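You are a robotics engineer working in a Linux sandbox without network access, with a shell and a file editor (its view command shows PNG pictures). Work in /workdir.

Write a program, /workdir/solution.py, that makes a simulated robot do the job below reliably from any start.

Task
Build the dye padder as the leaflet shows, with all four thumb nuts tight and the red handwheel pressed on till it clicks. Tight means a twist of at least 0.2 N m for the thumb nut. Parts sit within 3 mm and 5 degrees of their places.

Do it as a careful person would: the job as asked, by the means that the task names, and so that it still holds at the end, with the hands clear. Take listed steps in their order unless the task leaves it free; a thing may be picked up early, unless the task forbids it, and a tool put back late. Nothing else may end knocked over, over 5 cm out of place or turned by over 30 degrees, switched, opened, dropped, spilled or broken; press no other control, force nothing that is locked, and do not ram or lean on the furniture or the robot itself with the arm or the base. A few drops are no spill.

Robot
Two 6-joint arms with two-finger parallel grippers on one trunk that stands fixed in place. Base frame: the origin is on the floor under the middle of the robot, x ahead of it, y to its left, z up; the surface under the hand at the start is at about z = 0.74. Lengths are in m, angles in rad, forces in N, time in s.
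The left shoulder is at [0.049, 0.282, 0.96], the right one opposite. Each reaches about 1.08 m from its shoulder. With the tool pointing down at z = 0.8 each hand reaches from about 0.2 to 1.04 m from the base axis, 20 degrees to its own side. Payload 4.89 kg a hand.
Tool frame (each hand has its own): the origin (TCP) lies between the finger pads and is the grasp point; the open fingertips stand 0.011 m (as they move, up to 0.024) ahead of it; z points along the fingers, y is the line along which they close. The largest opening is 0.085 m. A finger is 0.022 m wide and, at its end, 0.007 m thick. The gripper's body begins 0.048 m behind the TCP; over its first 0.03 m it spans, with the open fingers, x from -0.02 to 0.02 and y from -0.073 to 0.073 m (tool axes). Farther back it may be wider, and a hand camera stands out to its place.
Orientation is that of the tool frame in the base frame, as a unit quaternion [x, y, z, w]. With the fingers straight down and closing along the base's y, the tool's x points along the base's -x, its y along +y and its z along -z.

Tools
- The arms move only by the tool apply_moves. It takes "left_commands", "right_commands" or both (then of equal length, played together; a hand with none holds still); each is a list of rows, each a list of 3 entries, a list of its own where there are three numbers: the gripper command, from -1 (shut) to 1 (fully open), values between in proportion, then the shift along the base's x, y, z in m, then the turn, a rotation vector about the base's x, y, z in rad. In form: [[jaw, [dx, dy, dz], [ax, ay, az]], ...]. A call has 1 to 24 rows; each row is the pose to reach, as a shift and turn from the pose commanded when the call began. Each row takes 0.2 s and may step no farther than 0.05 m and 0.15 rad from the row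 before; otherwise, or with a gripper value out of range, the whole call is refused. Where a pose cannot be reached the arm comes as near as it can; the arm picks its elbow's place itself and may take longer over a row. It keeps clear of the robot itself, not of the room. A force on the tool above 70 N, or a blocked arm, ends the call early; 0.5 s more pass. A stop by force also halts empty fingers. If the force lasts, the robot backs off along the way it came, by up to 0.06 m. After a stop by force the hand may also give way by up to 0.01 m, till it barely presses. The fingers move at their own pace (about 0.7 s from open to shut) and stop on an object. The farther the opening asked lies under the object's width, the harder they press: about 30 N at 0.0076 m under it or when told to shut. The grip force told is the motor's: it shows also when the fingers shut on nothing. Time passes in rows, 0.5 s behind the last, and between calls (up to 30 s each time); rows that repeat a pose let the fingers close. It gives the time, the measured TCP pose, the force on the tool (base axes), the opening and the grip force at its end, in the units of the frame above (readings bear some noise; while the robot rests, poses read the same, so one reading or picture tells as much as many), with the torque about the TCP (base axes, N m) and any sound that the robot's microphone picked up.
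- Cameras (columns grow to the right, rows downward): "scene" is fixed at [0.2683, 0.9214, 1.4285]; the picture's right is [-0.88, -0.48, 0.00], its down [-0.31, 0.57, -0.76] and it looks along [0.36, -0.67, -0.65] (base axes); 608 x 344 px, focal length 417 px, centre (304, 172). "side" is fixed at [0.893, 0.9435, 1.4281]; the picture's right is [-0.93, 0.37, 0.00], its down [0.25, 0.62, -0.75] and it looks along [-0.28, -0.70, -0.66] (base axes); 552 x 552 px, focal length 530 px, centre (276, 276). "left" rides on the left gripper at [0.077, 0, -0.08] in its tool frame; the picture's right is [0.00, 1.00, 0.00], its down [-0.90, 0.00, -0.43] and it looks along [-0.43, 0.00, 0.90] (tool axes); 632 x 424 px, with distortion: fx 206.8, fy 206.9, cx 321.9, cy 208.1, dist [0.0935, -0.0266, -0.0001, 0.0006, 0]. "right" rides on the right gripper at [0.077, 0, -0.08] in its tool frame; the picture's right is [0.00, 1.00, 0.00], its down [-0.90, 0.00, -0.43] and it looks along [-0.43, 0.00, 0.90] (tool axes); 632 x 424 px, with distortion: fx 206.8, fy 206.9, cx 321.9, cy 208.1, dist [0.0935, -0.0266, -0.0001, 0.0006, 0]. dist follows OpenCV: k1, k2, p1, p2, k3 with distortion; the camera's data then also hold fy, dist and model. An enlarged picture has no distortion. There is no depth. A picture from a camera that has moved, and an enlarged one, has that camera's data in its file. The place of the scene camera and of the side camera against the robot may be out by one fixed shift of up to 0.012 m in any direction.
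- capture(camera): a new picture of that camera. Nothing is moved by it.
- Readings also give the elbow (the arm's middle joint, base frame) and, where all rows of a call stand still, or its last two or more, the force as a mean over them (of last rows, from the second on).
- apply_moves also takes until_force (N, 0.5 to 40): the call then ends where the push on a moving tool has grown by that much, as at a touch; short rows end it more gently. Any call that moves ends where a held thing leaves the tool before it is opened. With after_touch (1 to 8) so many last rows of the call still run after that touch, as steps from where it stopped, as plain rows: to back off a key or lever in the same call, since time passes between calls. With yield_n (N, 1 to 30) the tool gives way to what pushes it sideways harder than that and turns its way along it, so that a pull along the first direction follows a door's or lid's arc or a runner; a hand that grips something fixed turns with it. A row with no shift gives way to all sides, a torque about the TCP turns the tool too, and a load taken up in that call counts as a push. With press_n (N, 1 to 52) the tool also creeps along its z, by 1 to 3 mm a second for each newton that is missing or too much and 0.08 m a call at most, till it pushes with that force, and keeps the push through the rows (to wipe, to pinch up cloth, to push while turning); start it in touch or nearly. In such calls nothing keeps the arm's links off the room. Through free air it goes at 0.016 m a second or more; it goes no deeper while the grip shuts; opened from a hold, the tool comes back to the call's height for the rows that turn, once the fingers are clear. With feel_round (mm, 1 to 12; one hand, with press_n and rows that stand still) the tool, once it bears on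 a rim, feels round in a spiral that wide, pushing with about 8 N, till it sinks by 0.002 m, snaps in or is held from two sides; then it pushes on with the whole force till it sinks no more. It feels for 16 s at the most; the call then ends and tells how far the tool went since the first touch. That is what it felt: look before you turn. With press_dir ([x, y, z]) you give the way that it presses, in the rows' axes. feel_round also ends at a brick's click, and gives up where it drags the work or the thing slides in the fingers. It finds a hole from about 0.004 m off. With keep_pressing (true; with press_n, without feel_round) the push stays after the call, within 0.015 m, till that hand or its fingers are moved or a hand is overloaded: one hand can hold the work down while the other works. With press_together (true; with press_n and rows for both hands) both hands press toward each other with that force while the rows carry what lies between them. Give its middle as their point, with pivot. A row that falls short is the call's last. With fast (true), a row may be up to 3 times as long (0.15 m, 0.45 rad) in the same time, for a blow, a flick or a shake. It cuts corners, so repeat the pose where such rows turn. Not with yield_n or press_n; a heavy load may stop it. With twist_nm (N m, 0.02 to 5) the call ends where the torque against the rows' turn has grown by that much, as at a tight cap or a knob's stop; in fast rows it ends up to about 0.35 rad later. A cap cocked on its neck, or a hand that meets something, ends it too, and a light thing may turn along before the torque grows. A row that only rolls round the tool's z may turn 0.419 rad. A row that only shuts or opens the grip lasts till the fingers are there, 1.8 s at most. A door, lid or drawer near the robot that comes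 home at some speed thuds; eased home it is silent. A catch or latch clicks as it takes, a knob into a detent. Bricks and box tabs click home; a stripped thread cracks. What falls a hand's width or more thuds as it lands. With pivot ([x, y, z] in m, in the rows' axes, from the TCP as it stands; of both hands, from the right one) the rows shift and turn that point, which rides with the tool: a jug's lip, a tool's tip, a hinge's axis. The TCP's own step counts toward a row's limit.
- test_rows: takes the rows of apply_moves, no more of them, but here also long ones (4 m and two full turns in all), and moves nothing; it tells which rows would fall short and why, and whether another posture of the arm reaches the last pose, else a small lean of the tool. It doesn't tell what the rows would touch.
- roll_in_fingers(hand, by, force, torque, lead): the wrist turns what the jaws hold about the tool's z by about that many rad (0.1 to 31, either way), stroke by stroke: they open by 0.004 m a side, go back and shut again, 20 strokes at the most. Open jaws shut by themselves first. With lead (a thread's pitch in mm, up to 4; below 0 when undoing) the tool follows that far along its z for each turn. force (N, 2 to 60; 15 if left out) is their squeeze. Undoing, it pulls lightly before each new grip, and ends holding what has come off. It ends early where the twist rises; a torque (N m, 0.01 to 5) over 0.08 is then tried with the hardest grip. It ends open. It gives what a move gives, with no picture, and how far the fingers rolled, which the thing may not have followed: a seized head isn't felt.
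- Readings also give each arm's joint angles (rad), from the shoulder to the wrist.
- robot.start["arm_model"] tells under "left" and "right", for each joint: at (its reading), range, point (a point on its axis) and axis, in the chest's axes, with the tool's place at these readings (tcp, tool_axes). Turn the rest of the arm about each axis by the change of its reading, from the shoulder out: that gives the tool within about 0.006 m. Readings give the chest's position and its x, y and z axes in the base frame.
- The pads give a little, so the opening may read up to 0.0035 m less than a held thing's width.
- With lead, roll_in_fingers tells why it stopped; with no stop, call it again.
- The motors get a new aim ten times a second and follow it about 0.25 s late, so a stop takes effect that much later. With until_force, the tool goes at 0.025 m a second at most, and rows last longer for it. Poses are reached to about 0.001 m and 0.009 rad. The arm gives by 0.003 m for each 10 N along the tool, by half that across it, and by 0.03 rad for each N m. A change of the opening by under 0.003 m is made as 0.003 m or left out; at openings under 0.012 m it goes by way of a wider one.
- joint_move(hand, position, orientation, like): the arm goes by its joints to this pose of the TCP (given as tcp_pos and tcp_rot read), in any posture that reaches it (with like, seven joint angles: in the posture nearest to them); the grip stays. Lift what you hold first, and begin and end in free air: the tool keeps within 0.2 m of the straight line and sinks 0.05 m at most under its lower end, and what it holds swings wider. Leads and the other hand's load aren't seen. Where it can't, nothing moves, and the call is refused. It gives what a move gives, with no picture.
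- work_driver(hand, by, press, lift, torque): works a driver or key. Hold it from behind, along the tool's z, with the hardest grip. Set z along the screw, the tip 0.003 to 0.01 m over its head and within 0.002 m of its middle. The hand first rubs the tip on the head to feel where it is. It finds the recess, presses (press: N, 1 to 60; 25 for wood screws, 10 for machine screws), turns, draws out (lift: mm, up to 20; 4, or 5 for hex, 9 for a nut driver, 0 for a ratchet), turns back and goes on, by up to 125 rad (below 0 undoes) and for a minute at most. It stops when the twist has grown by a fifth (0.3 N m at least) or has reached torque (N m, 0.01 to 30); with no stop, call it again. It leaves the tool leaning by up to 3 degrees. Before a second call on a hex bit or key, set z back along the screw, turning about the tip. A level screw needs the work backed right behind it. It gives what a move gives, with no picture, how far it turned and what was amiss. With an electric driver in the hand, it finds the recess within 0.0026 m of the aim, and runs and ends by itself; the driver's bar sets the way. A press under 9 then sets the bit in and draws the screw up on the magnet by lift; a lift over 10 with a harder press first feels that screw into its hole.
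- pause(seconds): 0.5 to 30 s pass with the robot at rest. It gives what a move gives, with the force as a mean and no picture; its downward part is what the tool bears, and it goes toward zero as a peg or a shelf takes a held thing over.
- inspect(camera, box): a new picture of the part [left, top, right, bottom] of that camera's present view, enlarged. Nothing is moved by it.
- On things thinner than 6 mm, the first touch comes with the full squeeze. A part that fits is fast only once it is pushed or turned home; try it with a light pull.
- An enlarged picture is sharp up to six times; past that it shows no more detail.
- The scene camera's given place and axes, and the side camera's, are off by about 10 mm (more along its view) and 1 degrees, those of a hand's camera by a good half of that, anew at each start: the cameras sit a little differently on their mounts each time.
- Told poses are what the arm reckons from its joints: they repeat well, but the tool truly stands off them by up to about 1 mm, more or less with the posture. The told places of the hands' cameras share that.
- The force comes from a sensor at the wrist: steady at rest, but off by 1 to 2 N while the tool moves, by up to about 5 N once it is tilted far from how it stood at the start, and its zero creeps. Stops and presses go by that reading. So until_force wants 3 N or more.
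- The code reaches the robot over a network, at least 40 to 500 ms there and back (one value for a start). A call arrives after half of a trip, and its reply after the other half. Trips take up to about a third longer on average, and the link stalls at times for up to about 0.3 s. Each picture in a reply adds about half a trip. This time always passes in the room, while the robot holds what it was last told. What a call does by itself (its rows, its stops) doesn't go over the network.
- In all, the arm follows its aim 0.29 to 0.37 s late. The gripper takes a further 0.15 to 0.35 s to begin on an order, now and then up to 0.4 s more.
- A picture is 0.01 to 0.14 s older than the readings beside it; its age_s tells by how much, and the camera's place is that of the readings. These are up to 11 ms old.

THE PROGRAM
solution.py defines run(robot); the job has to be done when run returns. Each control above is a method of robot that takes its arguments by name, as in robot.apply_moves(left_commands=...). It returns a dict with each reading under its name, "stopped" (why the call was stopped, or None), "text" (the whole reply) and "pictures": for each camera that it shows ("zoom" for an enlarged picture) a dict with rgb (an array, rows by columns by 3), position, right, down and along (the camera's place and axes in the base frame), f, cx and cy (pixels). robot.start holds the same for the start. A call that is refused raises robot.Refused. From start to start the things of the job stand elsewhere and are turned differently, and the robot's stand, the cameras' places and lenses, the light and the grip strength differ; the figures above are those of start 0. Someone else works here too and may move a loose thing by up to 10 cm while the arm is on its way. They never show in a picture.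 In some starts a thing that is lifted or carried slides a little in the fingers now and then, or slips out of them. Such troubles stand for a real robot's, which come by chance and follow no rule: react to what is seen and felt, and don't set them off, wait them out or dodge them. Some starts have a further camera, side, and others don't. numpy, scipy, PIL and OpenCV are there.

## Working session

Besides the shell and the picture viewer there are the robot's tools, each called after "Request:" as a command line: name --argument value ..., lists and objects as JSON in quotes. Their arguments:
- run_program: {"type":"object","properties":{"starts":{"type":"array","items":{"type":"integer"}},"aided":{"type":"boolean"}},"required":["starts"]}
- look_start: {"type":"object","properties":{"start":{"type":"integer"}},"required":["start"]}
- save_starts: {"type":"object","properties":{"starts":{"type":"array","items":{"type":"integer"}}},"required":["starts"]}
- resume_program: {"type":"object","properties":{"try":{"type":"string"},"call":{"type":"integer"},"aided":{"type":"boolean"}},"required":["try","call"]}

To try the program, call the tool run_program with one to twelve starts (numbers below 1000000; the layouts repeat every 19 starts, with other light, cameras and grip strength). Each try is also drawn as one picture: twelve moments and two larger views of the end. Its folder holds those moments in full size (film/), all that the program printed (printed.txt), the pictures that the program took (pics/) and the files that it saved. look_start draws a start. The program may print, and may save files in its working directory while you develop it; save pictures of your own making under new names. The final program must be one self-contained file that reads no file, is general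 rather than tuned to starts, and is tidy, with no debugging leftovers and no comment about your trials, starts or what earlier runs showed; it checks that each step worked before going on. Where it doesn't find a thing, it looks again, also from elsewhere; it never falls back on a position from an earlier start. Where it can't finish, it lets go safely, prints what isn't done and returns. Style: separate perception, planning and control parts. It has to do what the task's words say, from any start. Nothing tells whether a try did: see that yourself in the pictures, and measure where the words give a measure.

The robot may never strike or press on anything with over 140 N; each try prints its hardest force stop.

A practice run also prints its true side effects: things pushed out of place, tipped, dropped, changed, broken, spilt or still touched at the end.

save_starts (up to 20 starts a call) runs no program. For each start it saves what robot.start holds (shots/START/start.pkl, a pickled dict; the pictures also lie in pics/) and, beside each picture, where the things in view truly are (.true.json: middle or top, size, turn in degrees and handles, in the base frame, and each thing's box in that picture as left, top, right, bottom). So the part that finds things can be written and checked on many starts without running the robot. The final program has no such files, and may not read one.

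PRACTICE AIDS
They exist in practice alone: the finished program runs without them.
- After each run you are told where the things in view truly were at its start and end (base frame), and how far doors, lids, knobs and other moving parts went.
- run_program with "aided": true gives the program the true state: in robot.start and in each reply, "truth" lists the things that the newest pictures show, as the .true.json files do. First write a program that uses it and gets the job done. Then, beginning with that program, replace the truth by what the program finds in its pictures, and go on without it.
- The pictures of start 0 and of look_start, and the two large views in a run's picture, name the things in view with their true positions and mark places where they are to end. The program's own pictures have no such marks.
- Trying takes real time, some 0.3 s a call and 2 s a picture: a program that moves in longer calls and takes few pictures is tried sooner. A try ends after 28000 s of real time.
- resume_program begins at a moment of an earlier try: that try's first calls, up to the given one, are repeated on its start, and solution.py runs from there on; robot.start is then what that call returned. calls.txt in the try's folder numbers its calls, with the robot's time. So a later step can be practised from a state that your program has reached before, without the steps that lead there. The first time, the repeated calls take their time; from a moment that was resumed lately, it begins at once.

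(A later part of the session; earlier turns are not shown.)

View /workdir/v/a.png

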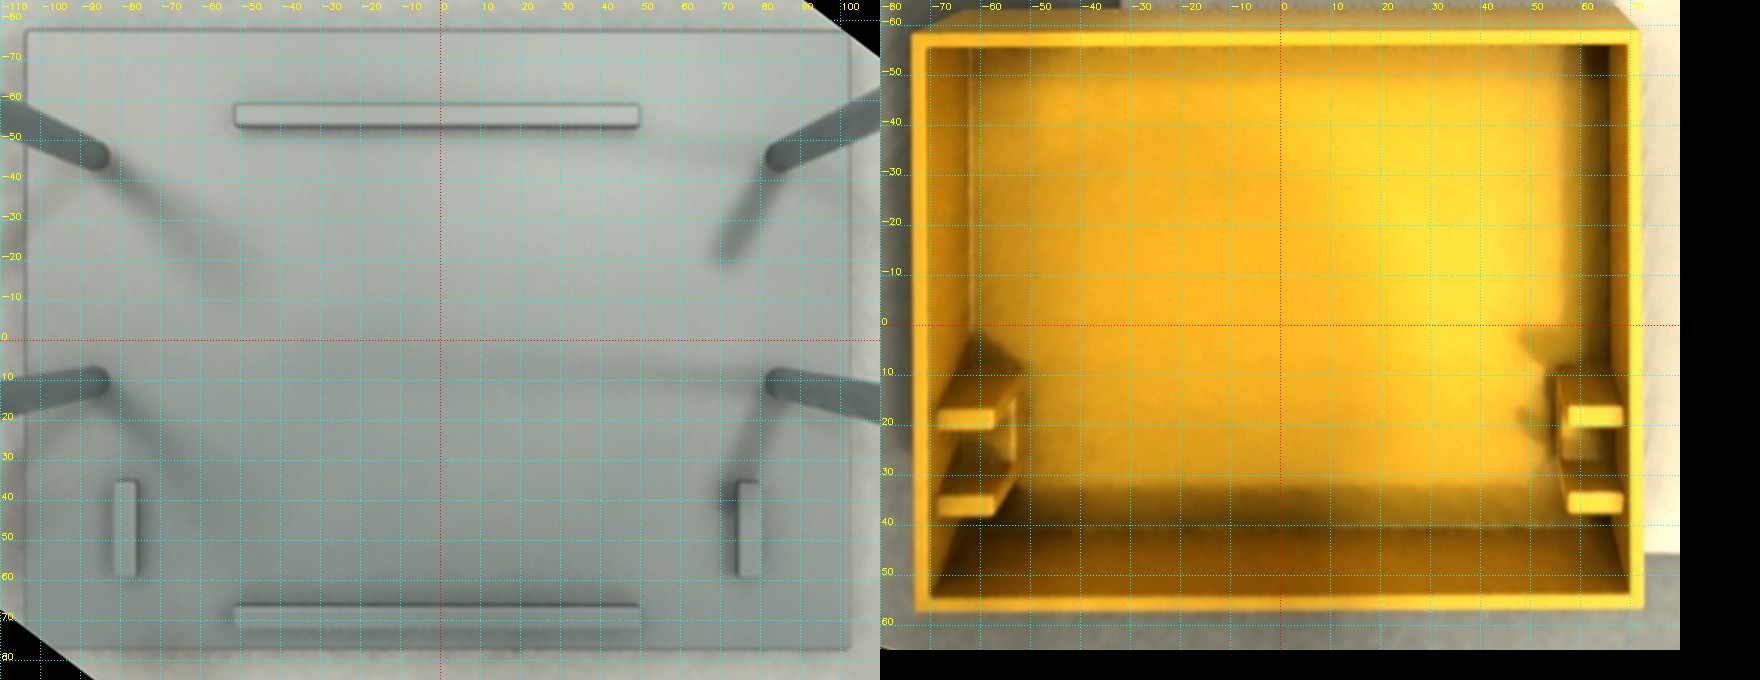

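View /workdir/v/b.png

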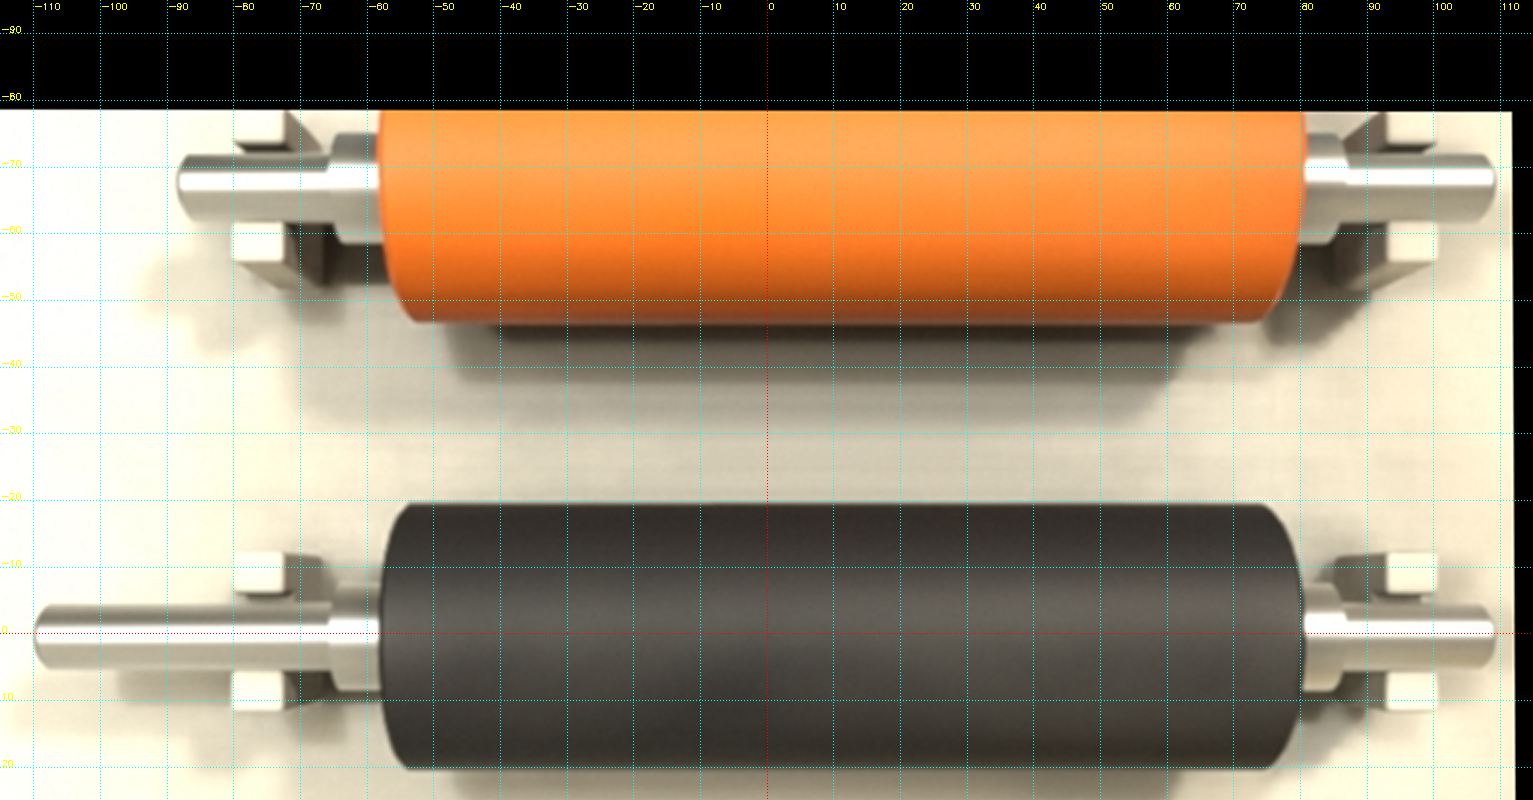

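View /workdir/v/c.png

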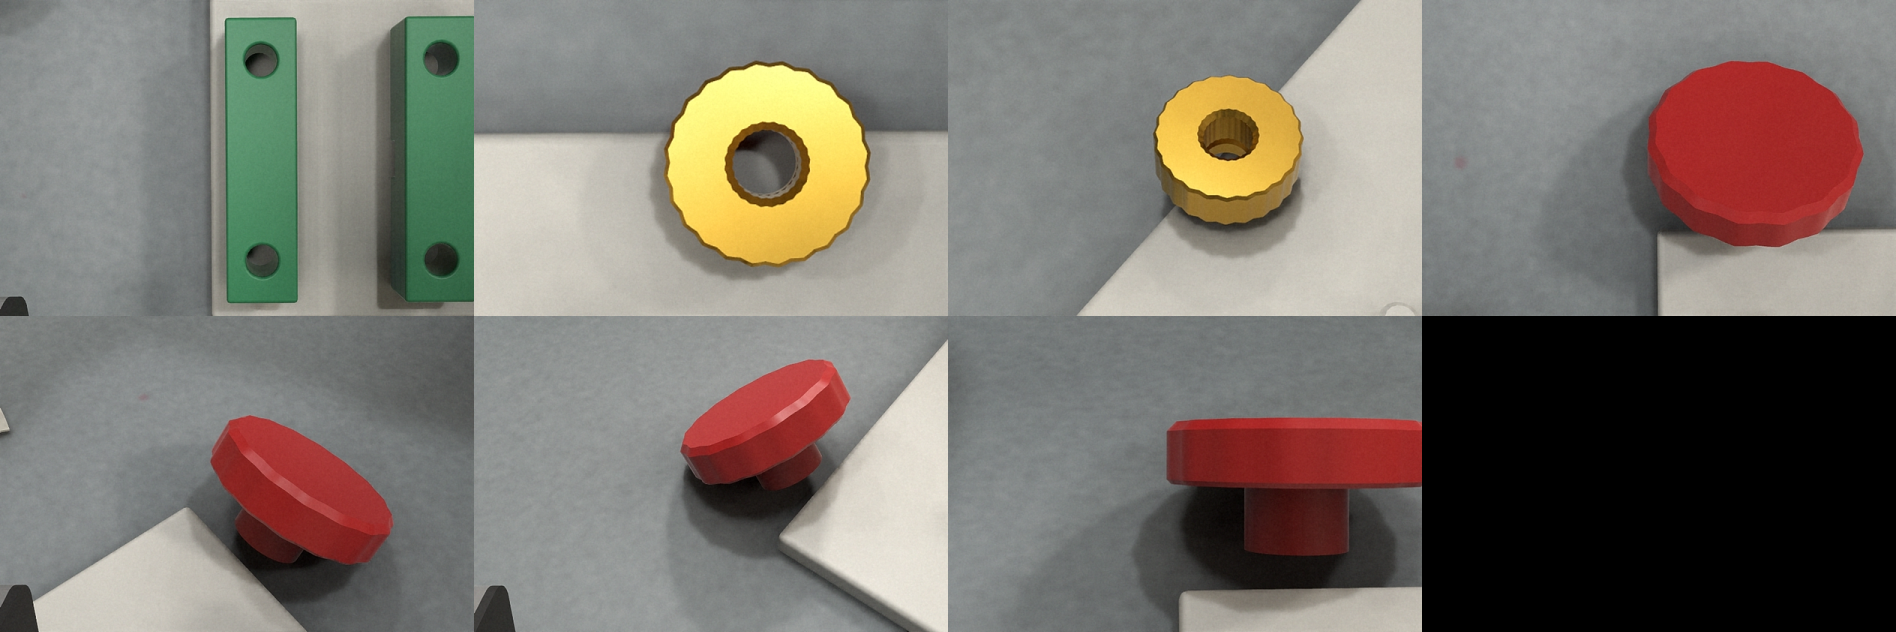

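```bash
cd /workdir && ls -la . src exp runs v | head -120 && cat src/00_head.py src/10_geometry.py
```

```text
.:
total 92
drwxr-xr-x  9 agent agent 4096 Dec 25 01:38 .
drwxr-xr-x 22 root  root  4096 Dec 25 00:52 ..
-rw-r--r--  1 agent agent 1141 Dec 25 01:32 cal006.pkl
-rw-r--r--  1 agent agent  637 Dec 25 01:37 cal007.pkl
-rw-r--r--  1 agent agent 2352 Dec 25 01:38 dev.py
drwxr-xr-x  2 agent agent 4096 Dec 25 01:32 exp
-rw-r--r--  1 agent agent 1072 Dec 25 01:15 mont.py
drwxr-xr-x  2 agent agent 4096 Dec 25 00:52 pics
drwxr-xr-x 17 agent agent 4096 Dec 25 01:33 runs
drwxr-xr-x 21 agent agent 4096 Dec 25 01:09 shots
-rw-r--r--  1 agent agent 9952 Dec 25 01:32 solution.py
drwxr-xr-x  2 agent agent 4096 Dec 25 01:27 src
drwxr-xr-x  3 agent agent 4096 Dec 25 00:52 start0
-rw-r--r--  1 agent agent  603 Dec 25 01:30 t1.py
-rw-r--r--  1 agent agent 4256 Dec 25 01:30 t2.py
-rw-r--r--  1 agent agent 2347 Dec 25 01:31 t3.py
-rw-r--r--  1 agent agent 1388 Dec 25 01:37 t4.py
-rw-r--r--  1 agent agent  860 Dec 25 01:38 t5.py
-rw-r--r--  1 agent agent  765 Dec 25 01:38 t6.py
drwxr-xr-x  2 agent agent 4096 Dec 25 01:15 v

exp:
total 20
drwxr-xr-x 2 agent agent 4096 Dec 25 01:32 .
drwxr-xr-x 9 agent agent 4096 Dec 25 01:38 ..
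-rw-r--r-- 1 agent agent 3291 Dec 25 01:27 e1.py
-rw-r--r-- 1 agent agent 1159 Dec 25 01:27 e1run.py
-rw-r--r-- 1 agent agent 4023 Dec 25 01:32 e2run.py

runs:
total 68
drwxr-xr-x 17 agent agent 4096 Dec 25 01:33 .
drwxr-xr-x  9 agent agent 4096 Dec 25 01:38 ..
drwxr-xr-x  4 agent agent 4096 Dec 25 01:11 002_start0
drwxr-xr-x  4 agent agent 4096 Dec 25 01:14 003_start0
drwxr-xr-x  4 agent agent 4096 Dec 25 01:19 004_start0
drwxr-xr-x  4 agent agent 4096 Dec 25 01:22 005_start0
drwxr-xr-x  4 agent agent 4096 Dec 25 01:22 005_start2
drwxr-xr-x  4 agent agent 4096 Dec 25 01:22 005_start3
drwxr-xr-x  4 agent agent 4096 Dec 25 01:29 006_start0
drwxr-xr-x  4 agent agent 4096 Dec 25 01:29 006_start10
drwxr-xr-x  4 agent agent 4096 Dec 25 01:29 006_start2
drwxr-xr-x  4 agent agent 4096 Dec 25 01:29 006_start3
drwxr-xr-x  4 agent agent 4096 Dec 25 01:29 006_start8
drwxr-xr-x  4 agent agent 4096 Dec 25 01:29 006_start9
drwxr-xr-x  4 agent agent 4096 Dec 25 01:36 007_start0
drwxr-xr-x  4 agent agent 4096 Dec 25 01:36 007_start2
drwxr-xr-x  4 agent agent 4096 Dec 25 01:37 007_start7

src:
total 16
drwxr-xr-x 2 agent agent 4096 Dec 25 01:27 .
drwxr-xr-x 9 agent agent 4096 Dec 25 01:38 ..
-rw-r--r-- 1 agent agent  534 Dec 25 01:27 00_head.py
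-rw-r--r-- 1 agent agent 2104 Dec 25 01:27 10_geometry.py

v:
total 10012
drwxr-xr-x 2 agent agent    4096 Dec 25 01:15 .
drwxr-xr-x 9 agent agent    4096 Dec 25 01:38 ..
-rw-r--r-- 1 agent agent 1084634 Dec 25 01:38 a.png
-rw-r--r-- 1 agent agent  812796 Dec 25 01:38 b.png
-rw-r--r-- 1 agent agent 1339828 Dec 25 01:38 c.png
-rw-r--r-- 1 agent agent 2144112 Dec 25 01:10 scenes0.png
-rw-r--r-- 1 agent agent 2251756 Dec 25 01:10 scenes12.png
-rw-r--r-- 1 agent agent  386891 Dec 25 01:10 scenes18.png
-rw-r--r-- 1 agent agent 2207862 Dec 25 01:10 scenes6.png
"""Builds the dye padder of the leaflet with a two-armed robot.

Parts of this file: geometry, models of the things, perception, planning, control, the job.
Lengths are in m, angles in rad, forces in N. A pose is a 4 x 4 matrix in the robot's base frame.
"""
import itertools

import cv2
import numpy as np
from scipy import ndimage
from scipy.optimize import least_squares
from scipy.spatial.transform import Rotation

MM = 0.001
TABLE_Z = 0.74
EX, EY, EZ = np.eye(3)


class Trouble(Exception):
    """A step did not work out."""


# ---------------------------------------------------------------------------------------------
# Geometry
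# ---------------------------------------------------------------------------------------------

DOWN = np.diag([-1.0, 1.0, -1.0])


def unit(v):
    v = np.asarray(v, float)
    return v / np.maximum(np.linalg.norm(v, axis=-1, keepdims=True), 1e-12)


def wrap(angle):
    return (angle + np.pi) % (2 * np.pi) - np.pi


def rot(vector):
    return cv2.Rodrigues(np.asarray(vector, float))[0]


def rotvec(matrix):
    return Rotation.from_matrix(matrix[:3, :3]).as_rotvec()


def pose(position=(0, 0, 0), axes=None):
    T = np.eye(4)
    T[:3, 3] = position
    if axes is not None:
        T[:3, :3] = axes
    return T


def inverse(T):
    return pose(-T[:3, :3].T @ T[:3, 3], T[:3, :3].T)


def apply(T, points):
    return np.asarray(points, float) @ T[:3, :3].T + T[:3, 3]


def shifted(T, shift):
    return pose(T[:3, 3] + shift, T[:3, :3])


def nudged(T, step):
    """T shifted by step[:3] and turned about its own origin by step[3:], both in the base's axes."""
    return pose(T[:3, 3] + step[:3], rot(step[3:]) @ T[:3, :3])


def difference(A, B):
    """The step that nudges A to B."""
    return np.r_[B[:3, 3] - A[:3, 3], rotvec(B[:3, :3] @ A[:3, :3].T)]


def angle_between(a, b):
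    return np.arctan2(np.linalg.norm(np.cross(a, b)), np.dot(a, b))


def turn_onto(a, b):
    """The rotation vector of the shortest turn from direction a to direction b."""
    axis = np.cross(a, b)
    if np.linalg.norm(axis) < 1e-9 and np.dot(a, b) < 0:
        axis = np.cross(a, EX if abs(a[0]) < 0.9 else EY)
    return unit(axis) * angle_between(a, b)


def heading(v):
    return np.arctan2(v[1], v[0])


def level(angle):
    return np.array([np.cos(angle), np.sin(angle), 0.0])


def tool_pose(position, yaw=0.0, lean=(0, 0, 0)):
    """The tool pointing down, turned by yaw and then leant by a rotation vector."""
    return pose(position, rot(lean) @ rot(yaw * EZ) @ DOWN)


def lean_and_yaw(T):
    lean = turn_onto(-EZ, T[:3, 2])
    return lean, heading(rot(-lean) @ -T[:3, 0])
```

```bash
cd /workdir && cat exp/e1.py exp/e2run.py && cat dev.py mont.py
```

```text
import time, pickle
SIDES = {"left": 1, "right": -1}
def arm_state(name, T):
    side = SIDES[name]; base = np.array([0.06, 0.42 * side, 0.96])
    z = T[:3, 2]; p5 = T[:3, 3] - 0.242 * z; d = p5 - base
    h = heading(d) + side * np.arcsin(min(1, 0.134 / np.hypot(d[0], d[1])))
    e, n = level(h), level(h + np.pi / 2)
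    w = unit(np.cross(z, n)); p4 = p5 - 0.1 * w
    span = np.hypot((p4 - base) @ e, p4[2] - base[2])
    roll = np.arctan2(np.cross(w, -T[:3, 0]) @ -z, w @ -T[:3, 0])
    return span, roll, h
class Hand:
    def __init__(s, robot, name):
        s.robot, s.name = robot, name; s.take(robot.start); s.aim = s.tcp.copy(); s.jaw = 1
    def take(s, r):
        s.r = r
        s.tcp = pose(r[s.name + '_tcp_pos'], Rotation.from_quat(r[s.name + '_tcp_rot']).as_matrix())
        s.width = r[s.name + '_gripper_width']; s.force = np.array(r[s.name + '_ft_force'])
    def play(s, poses, jaw=None, **k):
        if jaw is not None: s.jaw = jaw
        for i in range(0, len(poses), 24):
            part = poses[i:i + 24]
            rows = [[float(s.jaw), d[:3].tolist(), d[3:].tolist()] for d in (difference(s.aim, P) for P in part)]
            r = s.robot.apply_moves(**{s.name + '_commands': rows}, **k); s.take(r)
            if r['stopped']:
                print(r['stopped']); s.aim = s.tcp.copy(); return r
            s.aim = part[-1]
        return r
    def path(s, A, B, step=0.045, turn=0.14):
        (la, ya), (lb, yb) = lean_and_yaw(A), lean_and_yaw(B)
        ha, hb = arm_state(s.name, A)[2], arm_state(s.name, B)[2]
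        ya = ha + wrap(ya - ha); yb = hb + wrap(yb - hb)
        n = int(np.ceil(max(np.linalg.norm(B[:3, 3] - A[:3, 3]) / step, (abs(yb - ya) + np.linalg.norm(lb - la)) / turn, 1)))
        return [tool_pose(A[:3, 3] + t * (B[:3, 3] - A[:3, 3]), ya + t * (yb - ya), la + t * (lb - la)) for t in np.arange(1, n + 1) / n]
    def go(s, *targets, jaw=None, step=0.045, hold=1, **k):
        P = []; A = s.aim
        for B in targets: P += s.path(A, B, step); A = B
        return s.play(P + [A] * hold, jaw, **k)
MOUNT = pose([0.077, 0, -0.08], np.array([[0, 1, 0], [-0.9026, 0, -0.4305], [-0.4305, 0, 0.9026]]).T)
LOG = []
def snap(h, pts=None, box=None, tag=''):
    if box is None:
        q = apply(inverse(h.tcp @ MOUNT), pts); x = q[:, :2] / q[:, 2:]; r2 = np.minimum((x ** 2).sum(1, keepdims=True), 2.6)
        u = x * (1 + 0.0935 * r2 - 0.0266 * r2 ** 2) * 206.8 + [321.9, 208.1]
        lo, hi = np.clip(u.min(0), 0, [620, 410]), np.clip(u.max(0), 10, [632, 424]); box = [float(v) for v in (*lo, *hi)]
    r = h.robot.inspect(camera=h.name, box=box); p = dict(r['pictures']['zoom'])
    p.update(tcp=h.tcp.copy(), aim=h.aim.copy(), hand=h.name, width=h.width, tag=tag, box=box, q=h.r[h.name + '_joint angles']); LOG.append(p); return p
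def cube(c, r): return np.array(c) + np.array(list(itertools.product((-1, 1), repeat=3))) * r
def viewpose(target, dist, yaw, off=0.0):
    """camera looks at target from dist; tool leans by off about its own y (0: tool down)"""
    T = tool_pose([0, 0, 0], yaw) @ pose(axes=rot(off * EY)); C = T @ MOUNT
    return shifted(T, np.array(target) - dist * C[:3, 2] - C[:3, 3])
def save():
    for p in LOG: p['rgb'] = cv2.imencode('.png', p['rgb'])[1]
    pickle.dump(LOG, open('log.pkl', 'wb'))
def both(L, Rr, A, B):
    PL, PR = L.path(L.aim, A), Rr.path(Rr.aim, B)
    n = max(len(PL), len(PR)) + 1
    PL += [A] * (n - len(PL)); PR += [B] * (n - len(PR))
    for i in range(0, n, 24):
        k = {h.name + '_commands': [[float(h.jaw), d[:3].tolist(), d[3:].tolist()] for d in (difference(h.aim, Q) for Q in P[i:i + 24])] for h, P in ((L, PL), (Rr, PR))}
        r = L.robot.apply_moves(**k)
        for h, P in ((L, PL), (Rr, PR)): h.take(r); h.aim = P[i:i + 24][-1]
        if r['stopped']: print(r['stopped'])
def run(robot):
    print(time.strftime('%H:%M:%S'))
    L, Rr = Hand(robot, 'left'), Hand(robot, 'right')
    tr = robot.start['truth']; get = lambda n: [np.array(t['centre']) for t in tr if t['name'] == n]
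    views = [((0.0, 0.06), 0, .32, 0.43), ((0.0, -0.06), 0.0, .32, 0.43), ((0.03, 0.0), 0, .25, 0.0), ((0.0, 0.05), 1.2, .3, 0.0), ((0.0,-0.03), 1.5, .27, 0.7), ((0.0, 0.0), 0.0, .30, 0.85), ((0.0, 0.04), -1.4, .27, 0.5), ((0.0, -0.05), -1.4, .3, 0.0)]
    for (dx, dy), yaw, d, off in views:
        both(L, Rr, viewpose([0.46 + dx, 0.38 + dy, 0.74], d, yaw, off), viewpose([0.46 + dx, -0.22 - dy, 0.74], d, -yaw, off))
        for h in (L, Rr): snap(h, box=[166, 50, 476, 258], tag='cal')
    snap(L, box=[0, 0, 632, 424], tag='z1'); snap(L, box=[270, 120, 375, 190], tag='z6')
    for j in (-1, 1):
        L.jaw = Rr.jaw = j; both(L, Rr, L.aim, Rr.aim); both(L, Rr, L.aim, Rr.aim)
        for h in (L, Rr): snap(h, box=[200, 200, 444, 364], tag='fingers')
    # the left hand looks at the right gripper
    G = np.array([0.42, 0.0, 0.84])
    both(L, Rr, tool_pose([0.42, 0.36, 0.95]), tool_pose(G))
    Lp = pose(axes=np.array([[0, 0, 1], [-1, 0, 0], [0, -1, 0]]).T) @ pose(axes=rot(0.25 * EY))
    r = robot.joint_move(hand='left', position=[0.42, 0.22, 0.87], orientation=Rotation.from_matrix(Lp[:3, :3]).as_quat().tolist()); L.take(r); L.aim = L.tcp.copy()
    for yaw, jaws in ((0, (1,)), (np.pi / 2, (1, 0, -0.5, -1)), (-np.pi / 2, (-1,))):
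        for j in jaws:
            Rr.go(tool_pose(G, yaw), jaw=j, hold=3); p = snap(L, cube(G + [0, 0, 0.09], [0.13, 0.01, 0.13]), tag='gripper'); p['other'] = Rr.tcp.copy(); p['otherw'] = Rr.width
            robot.inspect(camera='scene', box=[0, 0, 608, 344]) if j == 1 else 0
    Rr.go(tool_pose([0.45, -0.3, 1.0]), jaw=1)
    robot.joint_move(hand='left', position=[0.45, 0.4, 1.0], orientation=[0, 1, 0, 0]); L.take(robot.pause(seconds=0.5)); L.aim = L.tcp.copy()
    def close(h, c, r, tag, d=0.2, vs=((0, 0.43), (0.0, 0.95), (1.3, 0.0))):
        for yaw, off in vs:
            T = viewpose(c, d, yaw, off)
            if arm_state(h.name, T)[0] > 0.8: continue
            h.go(T); snap(h, cube(c, r), tag=tag)
    close(L, get('dye trough')[0], [0.075, 0.075, 0.005], 'trough', 0.24)
    close(L, get('black roller')[0], [0.03, 0.11, 0.005], 'roller', 0.24, ((0, 0.43), (0, 0.95)))
    close(L, get('padder base')[0] - [0, 0, 0.03], [0.1, 0.1, 0.02], 'base', 0.3, ((0, 0.43), (0, 0.95), (1.3, 0.95), (-1.3, 0.95)))
    L.go(tool_pose([0.45, 0.5, 1.05]))
    c = np.mean(get('spring buffer') + get('double bearing block'), 0)
    for t, rr in [(x, 0.045) for x in get('bottom bearing block')[:1] + get('double bearing block')[:1] + get('cap bearing block')[1:]] + [(get('thumb nut')[0], 0.02)]:
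        close(Rr, t, [rr, rr, 0.01], 'part', 0.19, ((0, 0.43), (0.9, 1.0), (-0.9, 1.0)))
    p = robot.start['pictures']['side']; m = (p['rgb'][..., 0] > 1.9 * p['rgb'][..., 1].astype(float)) & (p['rgb'][..., 0] > 1.9 * p['rgb'][..., 2].astype(float)) & (p['rgb'][..., 0] > 60)
    v, u = np.nonzero(m); d = p['along'] + np.outer((u - p['cx']) / p['f'], p['right']) + np.outer((v - p['cy']) / p['f'], p['down'])
    X = p['position'] + d * ((0.765 - p['position'][2]) / d[:, 2])[:, None]; X = X[(X[:, 1] < 0) & (X[:, 1] > -0.4) & (X[:, 0] > 0.35) & (X[:, 0] < 0.9)]
    if len(X): close(Rr, np.median(X, 0), [0.04, 0.04, 0.01], 'wheel', 0.19, ((0, 0.43), (0.9, 1.2), (-0.9, 1.2), (0, 1.35)))
    save(); print(time.strftime('%H:%M:%S'))
import json, pickle, numpy as np, cv2
def load(path):
    j=json.load(open(path+'.json'))
    for k in ('position','right','down','along'): j[k]=np.array(j[k],float)
    j['rgb']=cv2.imread(path+'.png')[:,:,::-1].copy()
    return j
def proj(p,X):
    d=np.asarray(X,float)-p['position']; z=d@p['along']; x=d@p['right']/z; y=d@p['down']/z
    k=1
    if 'dist' in p:
        r2=np.minimum(x*x+y*y,2.6); k=1+p['dist'][0]*r2+p['dist'][1]*r2*r2
    u=np.stack([p['cx']+p['f']*x*k,p['cy']+p.get('fy',p['f'])*y*k],-1)
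    return np.where((z>0)[...,None],u,-1e4)
def back(p,u,v,z):
    d=p['along']+p['right']*(u-p['cx'])/p['f']+p['down']*(v-p['cy'])/p['f']
    return p['position']+d*(z-p['position'][2])/d[2]
def ortho(p,z=0.745,res=0.003,x0=0.1,x1=1.2,y0=-0.6,y1=1.0):
    X,Y=np.meshgrid(np.arange(x1,x0,-res),np.arange(y1,y0,-res),indexing='ij')
    u=proj(p,np.stack([X,Y,np.full_like(X,z)],-1)).astype(np.float32)
    return cv2.remap(p['rgb'],u[...,0]-.5,u[...,1]-.5,cv2.INTER_LINEAR)
def loadlog(d):
    L=pickle.load(open(d+'/log.pkl','rb'))
    for p in L: p['rgb']=cv2.imdecode(p['rgb'],1)
    return L
def campose(p,cal):
    U,_,Vt=np.linalg.svd(np.stack([p['right'],p['down'],p['along']],1)); C=np.eye(4); C[:3,:3]=U@Vt; C[:3,3]=p['position']
    D=np.eye(4); D[:3,3]=cal[:3]; D[:3,:3]=cv2.Rodrigues(np.array(cal[3:6]))[0]
    return C@D
def rect(p,C,O,a,b,ra,rb,res,gain=1.0,grid=0.01,gamma=1.0):
    """plane O+s*a+t*b; s to the right over ra, t downward over rb"""
    K=np.array([[p['f'],0,p['cx']-.5],[0,p['f'],p['cy']-.5],[0,0,1]]); a=np.array(a,float); b=np.array(b,float)
    A=np.stack([a*res,b*res,np.array(O)+a*ra[0]+b*rb[0]-C[:3,3]],1)
    W,H=int((ra[1]-ra[0])/res),int((rb[1]-rb[0])/res)
    o=cv2.warpPerspective(p['rgb'],K@C[:3,:3].T@A,(W,H),flags=cv2.INTER_CUBIC|cv2.WARP_INVERSE_MAP)[:,:,::-1]
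    o=np.clip(255*(o/255.*gain)**gamma,0,255).astype(np.uint8).copy()
    for s in np.arange(np.ceil(ra[0]/grid),ra[1]/grid)*grid:
        u=int(round((s-ra[0])/res))
        if u<W: o[::3,u]=(0,0,255) if abs(s)<1e-9 else (255,255,0); cv2.putText(o,'%d'%round(s*1000),(u+1,9),0,.3,(0,255,255))
    for t in np.arange(np.ceil(rb[0]/grid),rb[1]/grid)*grid:
        v=int(round((t-rb[0])/res))
        if v<H: o[v,::3]=(0,0,255) if abs(t)<1e-9 else (255,255,0); cv2.putText(o,'%d'%round(t*1000),(1,v-1),0,.3,(0,255,255))
    return o
import sys, cv2, numpy as np
def mont(files, out, cols=2, flip=False, scale=1.0, label=True):
    ims=[]
    for f in files:
        im = cv2.imread(f) if isinstance(f,str) else f
        if flip: im=im[::-1,::-1].copy()
        if scale!=1: im=cv2.resize(im,None,fx=scale,fy=scale,interpolation=cv2.INTER_AREA if scale<1 else cv2.INTER_CUBIC)
        if label and isinstance(f,str): cv2.putText(im,f.split('/')[-1][:-4],(3,14),0,0.45,(0,255,255),1)
        ims.append(im)
    h=max(i.shape[0] for i in ims); w=max(i.shape[1] for i in ims)
    rows=(len(ims)+cols-1)//cols
    o=np.zeros((rows*h,cols*w,3),np.uint8)
    for k,i in enumerate(ims): o[k//cols*h:k//cols*h+i.shape[0],k%cols*w:k%cols*w+i.shape[1]]=i
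    cv2.imwrite(out,o)
if __name__=='__main__':
    import argparse
    a=argparse.ArgumentParser(); a.add_argument('f',nargs='+'); a.add_argument('-o',default='v/a.png'); a.add_argument('-c',type=int,default=2); a.add_argument('-f',dest='flip',action='store_true'); a.add_argument('-s',type=float,default=1)
    a=a.parse_args(); mont(a.f,a.o,a.c,a.flip,a.s)
```

```bash
cd /workdir && cat t2.py t3.py
```

```text
from dev import *
import time
exec(open('src/00_head.py').read()+open('src/10_geometry.py').read())
from mont import mont
np.set_printoptions(precision=2,suppress=True,linewidth=200)
MOUNT = pose([0.077, 0, -0.08], np.array([[0, 1, 0], [-0.9026, 0, -0.4305], [-0.4305, 0, 0.9026]]).T)
def told(p):
    U,_,Vt=np.linalg.svd(np.stack([p['right'],p['down'],p['along']],1)); return pose(p['position'],U@Vt)
def feats(p, half=0.5):
    C=told(p); K=np.array([[p['f'],0,p['cx']-half],[0,p['f'],p['cy']-half],[0,0,1]])
    # plan view
    d=C[:3,:3]@np.linalg.inv(K)@[316,210,1]; c=C[:3,3]+d*(0.745-C[2,3])/d[2]
    res=0.0007; n=760
    A=np.array([[0,res,c[0]-n/2*res],[res,0,c[1]-n/2*res],[0,0,0.745]]); A[:,2]-=C[:3,3]
    H=K@C[:3,:3].T@A
    g=cv2.cvtColor(p['rgb'],cv2.COLOR_RGB2GRAY)
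    o=cv2.warpPerspective(g,H,(n,n),flags=cv2.INTER_CUBIC|cv2.WARP_INVERSE_MAP,borderMode=cv2.BORDER_REPLICATE)
    m=cv2.erode(cv2.warpPerspective(np.full_like(g,255),H,(n,n),flags=cv2.INTER_NEAREST|cv2.WARP_INVERSE_MAP),np.ones((9,9)))
    f=np.log(o.astype(np.float32)+20); f=cv2.GaussianBlur(f,(0,0),1.0)-cv2.GaussianBlur(f,(0,0),8)
    return dict(C=C,K=K,H=H,A=A,o=o,m=m,f=f,c=c)
def matches(a,b):
    # patches of a's plan view looked up in b's
    res=0.0007; off=np.array([a['c'][1]-b['c'][1],a['c'][0]-b['c'][0]])/res
    w,s=20,26
    ma=cv2.erode(a['m'],np.ones((2*w+1,2*w+1)),borderValue=0,borderType=cv2.BORDER_CONSTANT); mb=cv2.erode(b['m'],np.ones((2*w+21,2*w+21)),borderValue=0,borderType=cv2.BORDER_CONSTANT)
    out=[]
    for y in range(w,760-w,24):
        for x in range(w,760-w,24):
            X,Y=np.round([x,y]+off).astype(int)
            if not ma[y,x] or min(X,Y)<w+s or max(X,Y)>=760-w-s or not mb[Y,X]: continue
            r=cv2.matchTemplate(b['f'][Y-w-s:Y+w+s+1,X-w-s:X+w+s+1],a['f'][y-w:y+w+1,x-w:x+w+1],cv2.TM_CCOEFF_NORMED)
            _,v,_,(i,j)=cv2.minMaxLoc(r)
            if v<0.45 or min(i,j)<3 or max(i,j)>2*s-3: continue
            q=r[j-1:j+2,i-1:i+2]; g=np.array([q[1,2]-q[1,0],q[2,1]-q[0,1]])/2
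            Hh=np.array([[q[1,2]+q[1,0]-2*q[1,1],(q[2,2]+q[0,0]-q[0,2]-q[2,0])/4],[0,q[2,1]+q[0,1]-2*q[1,1]]]); Hh[1,0]=Hh[0,1]
            ev=np.linalg.eigvalsh(-Hh)
            if ev[0]<0.25*ev[1]: continue
            d=-np.linalg.solve(Hh,g)
            out.append([x,y,X+i-s+d[0],Y+j-s+d[1],v])
    out=np.array(out).reshape(-1,5)
    ra=np.c_[out[:,:2],np.ones(len(out))]@(a['C'][:3,:3].T@a['A']).T; rb=np.c_[out[:,2:4],np.ones(len(out))]@(b['C'][:3,:3].T@b['A']).T
    return unit(ra),unit(rb),out[:,4]
def solve(F,M,flex=True):
    n=len(F)
    def geo(x):
        D=pose(x[:3],rot(x[3:6])); Cs=[nudged(f['C'],x[6+6*i:12+6*i] if flex else np.zeros(6))@D for i,f in enumerate(F)]
        gap=[];Z=[]
        for (i,j),(ra,rb,v) in M.items():
            da,db=ra@Cs[i][:3,:3].T,rb@Cs[j][:3,:3].T; b=Cs[j][:3,3]-Cs[i][:3,3]; nn=np.cross(da,db); n2=(nn*nn).sum(1)
            gap.append(nn@b/np.sqrt(n2)); t=(np.cross(b,db)*nn).sum(1)/n2; Z.append(Cs[i][:3,3]+da*t[:,None])
        return np.concatenate(gap),np.concatenate(Z)
    def res(x,s):
        g=geo(x)[0]/s; g=np.sign(g)*np.sqrt(np.log1p(g*g))*s/0.0004
        pr=(x[6:].reshape(-1,6)/np.r_[[0.00015]*3,[0.0003]*3]).ravel()
        return np.r_[g,pr,x[:3]/0.01,x[3:6]/0.02]
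    x=np.zeros(6+6*n*flex)
    for s in (0.003,0.001,0.0003): x=least_squares(res,x,args=(s,),x_scale=0.001,max_nfev=15).x
    g,X=geo(x); ok=abs(g)<0.0004
    z=X[ok,2]; zt=np.median(z[abs(z-0.74)<0.004]); k=ok&(abs(X[:,2]-zt)<0.002)
    pl=np.linalg.lstsq(np.c_[X[k,:2]-X[k,:2].mean(0),np.ones(k.sum())],X[k,2],rcond=None)[0]
    return x,ok.sum(),len(g),np.median(abs(g))*1000,pl*1000
if __name__=='__main__':
  import sys
  cal={}
  for s in (0,2,3,8,9,10):
    L=loadlog(f'runs/006_start{s}')
    for h in ('left','right'):
        t=time.time()
        F=[feats(p) for p in L if p['tag']=='cal' and p['hand']==h]
        M={(i,j):matches(F[i],F[j]) for i in range(6) for j in range(i+1,6)}
        for flex in (False,True):
            x,n,N,med,pl=solve(F,M,flex)
            print(s,h,x[:3]*1000,np.degrees(x[3:6]),n,N,'%.3f'%med,pl,'%.1fs'%(time.time()-t), (abs(x[6:].reshape(-1,6)).max(0)*1000) if flex else '')
        cal[s,h]=x[:6]
  pickle.dump(cal,open('cal006.pkl','wb'))
from t2 import *
def solve2(F,M,flex=True,sz=0.001):
    n=len(F)
    def geo(x):
        D=pose(x[:3],rot(x[3:6])); Cs=[nudged(f['C'],x[7+6*i:13+6*i] if flex else np.zeros(6))@D for i,f in enumerate(F)]
        out=[]
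        for (i,j),(ra,rb,v) in M.items():
            da,db=ra@Cs[i][:3,:3].T,rb@Cs[j][:3,:3].T
            o=[]
            for z in (0.74+x[6],0.748+x[6]):
                A=Cs[i][:3,3]+da*((z-Cs[i][2,3])/da[:,2])[:,None]; B=Cs[j][:3,3]+db*((z-Cs[j][2,3])/db[:,2])[:,None]
                o.append((A-B)[:,:2])
            out.append(o[0])
        return np.concatenate(out)
    x=np.zeros(7+6*n*flex)
    for s in (0.004,0.002,0.001,0.0005,0.0003,0.0003):
        w=1/(1+(geo(x)**2).sum(1)/s**2)
        def res(x):
            pr=(x[7:].reshape(-1,6)/np.r_[[0.00015]*3,[0.0003]*3]).ravel()
            return np.r_[(geo(x)*w[:,None]).ravel()/0.0004,pr,x[:3]/0.01,x[3:6]/0.02,x[6]/sz]
        x=least_squares(res,x,x_scale=0.001,max_nfev=4).x
    g=np.linalg.norm(geo(x),axis=1); ok=g<0.0006
    return x,ok.sum(),len(g),np.median(g[ok])*1000
def padview(p,D):
    C=MOUNT@D; K=np.array([[p['f'],0,p['cx']-.5],[0,p['f'],p['cy']-.5],[0,0,1]])
    res=0.0002
    A=np.array([[0,0,0.011],[res,0,-0.03],[0,-res,0.03]]); A[:,2]-=C[:3,3]
    o=cv2.warpPerspective(p['rgb'],K@C[:3,:3].T@A,(300,250),flags=cv2.INTER_CUBIC|cv2.WARP_INVERSE_MAP)[:,:,::-1].copy()
    o=np.clip(o*1.5,0,255).astype(np.uint8)
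    for y in (-0.0075,0,0.0075): o[::4,int(round((y+0.03)/res))]=(0,0,255)
    for z in (0.0242,0.0242-0.0375): o[int(round((0.03-z)/res)),::4]=(0,0,255)
    return o[:,90:210]
if __name__=='__main__':
  cal={}; ims=[]
  for s in (0,2,3,8,9,10):
    L=loadlog(f'runs/006_start{s}')
    for h in ('left','right'):
        t=time.time()
        F=[feats(p) for p in L if p['tag']=='cal' and p['hand']==h]
        M={(i,j):matches(F[i],F[j]) for i in range(6) for j in range(i+1,6)}
        for flex in (False,True):
            x,n,N,med=solve2(F,M,flex)
            print(s,h,x[:3]*1000,np.degrees(x[3:6]),n,N,'%.3f z%.2f'%(med,x[6]*1000),'%.1fs'%(time.time()-t), (abs(x[7:].reshape(-1,6)).max(0)*1000) if flex else '')
        cal[s,h]=x[:6]
        ims.append(padview([p for p in L if p['tag']=='fingers' and p['hand']==h][1],pose(x[:3],rot(x[3:6]))))
  pickle.dump(cal,open('cal006.pkl','wb'))
  mont(ims,'v/a.png',6,scale=2)
```

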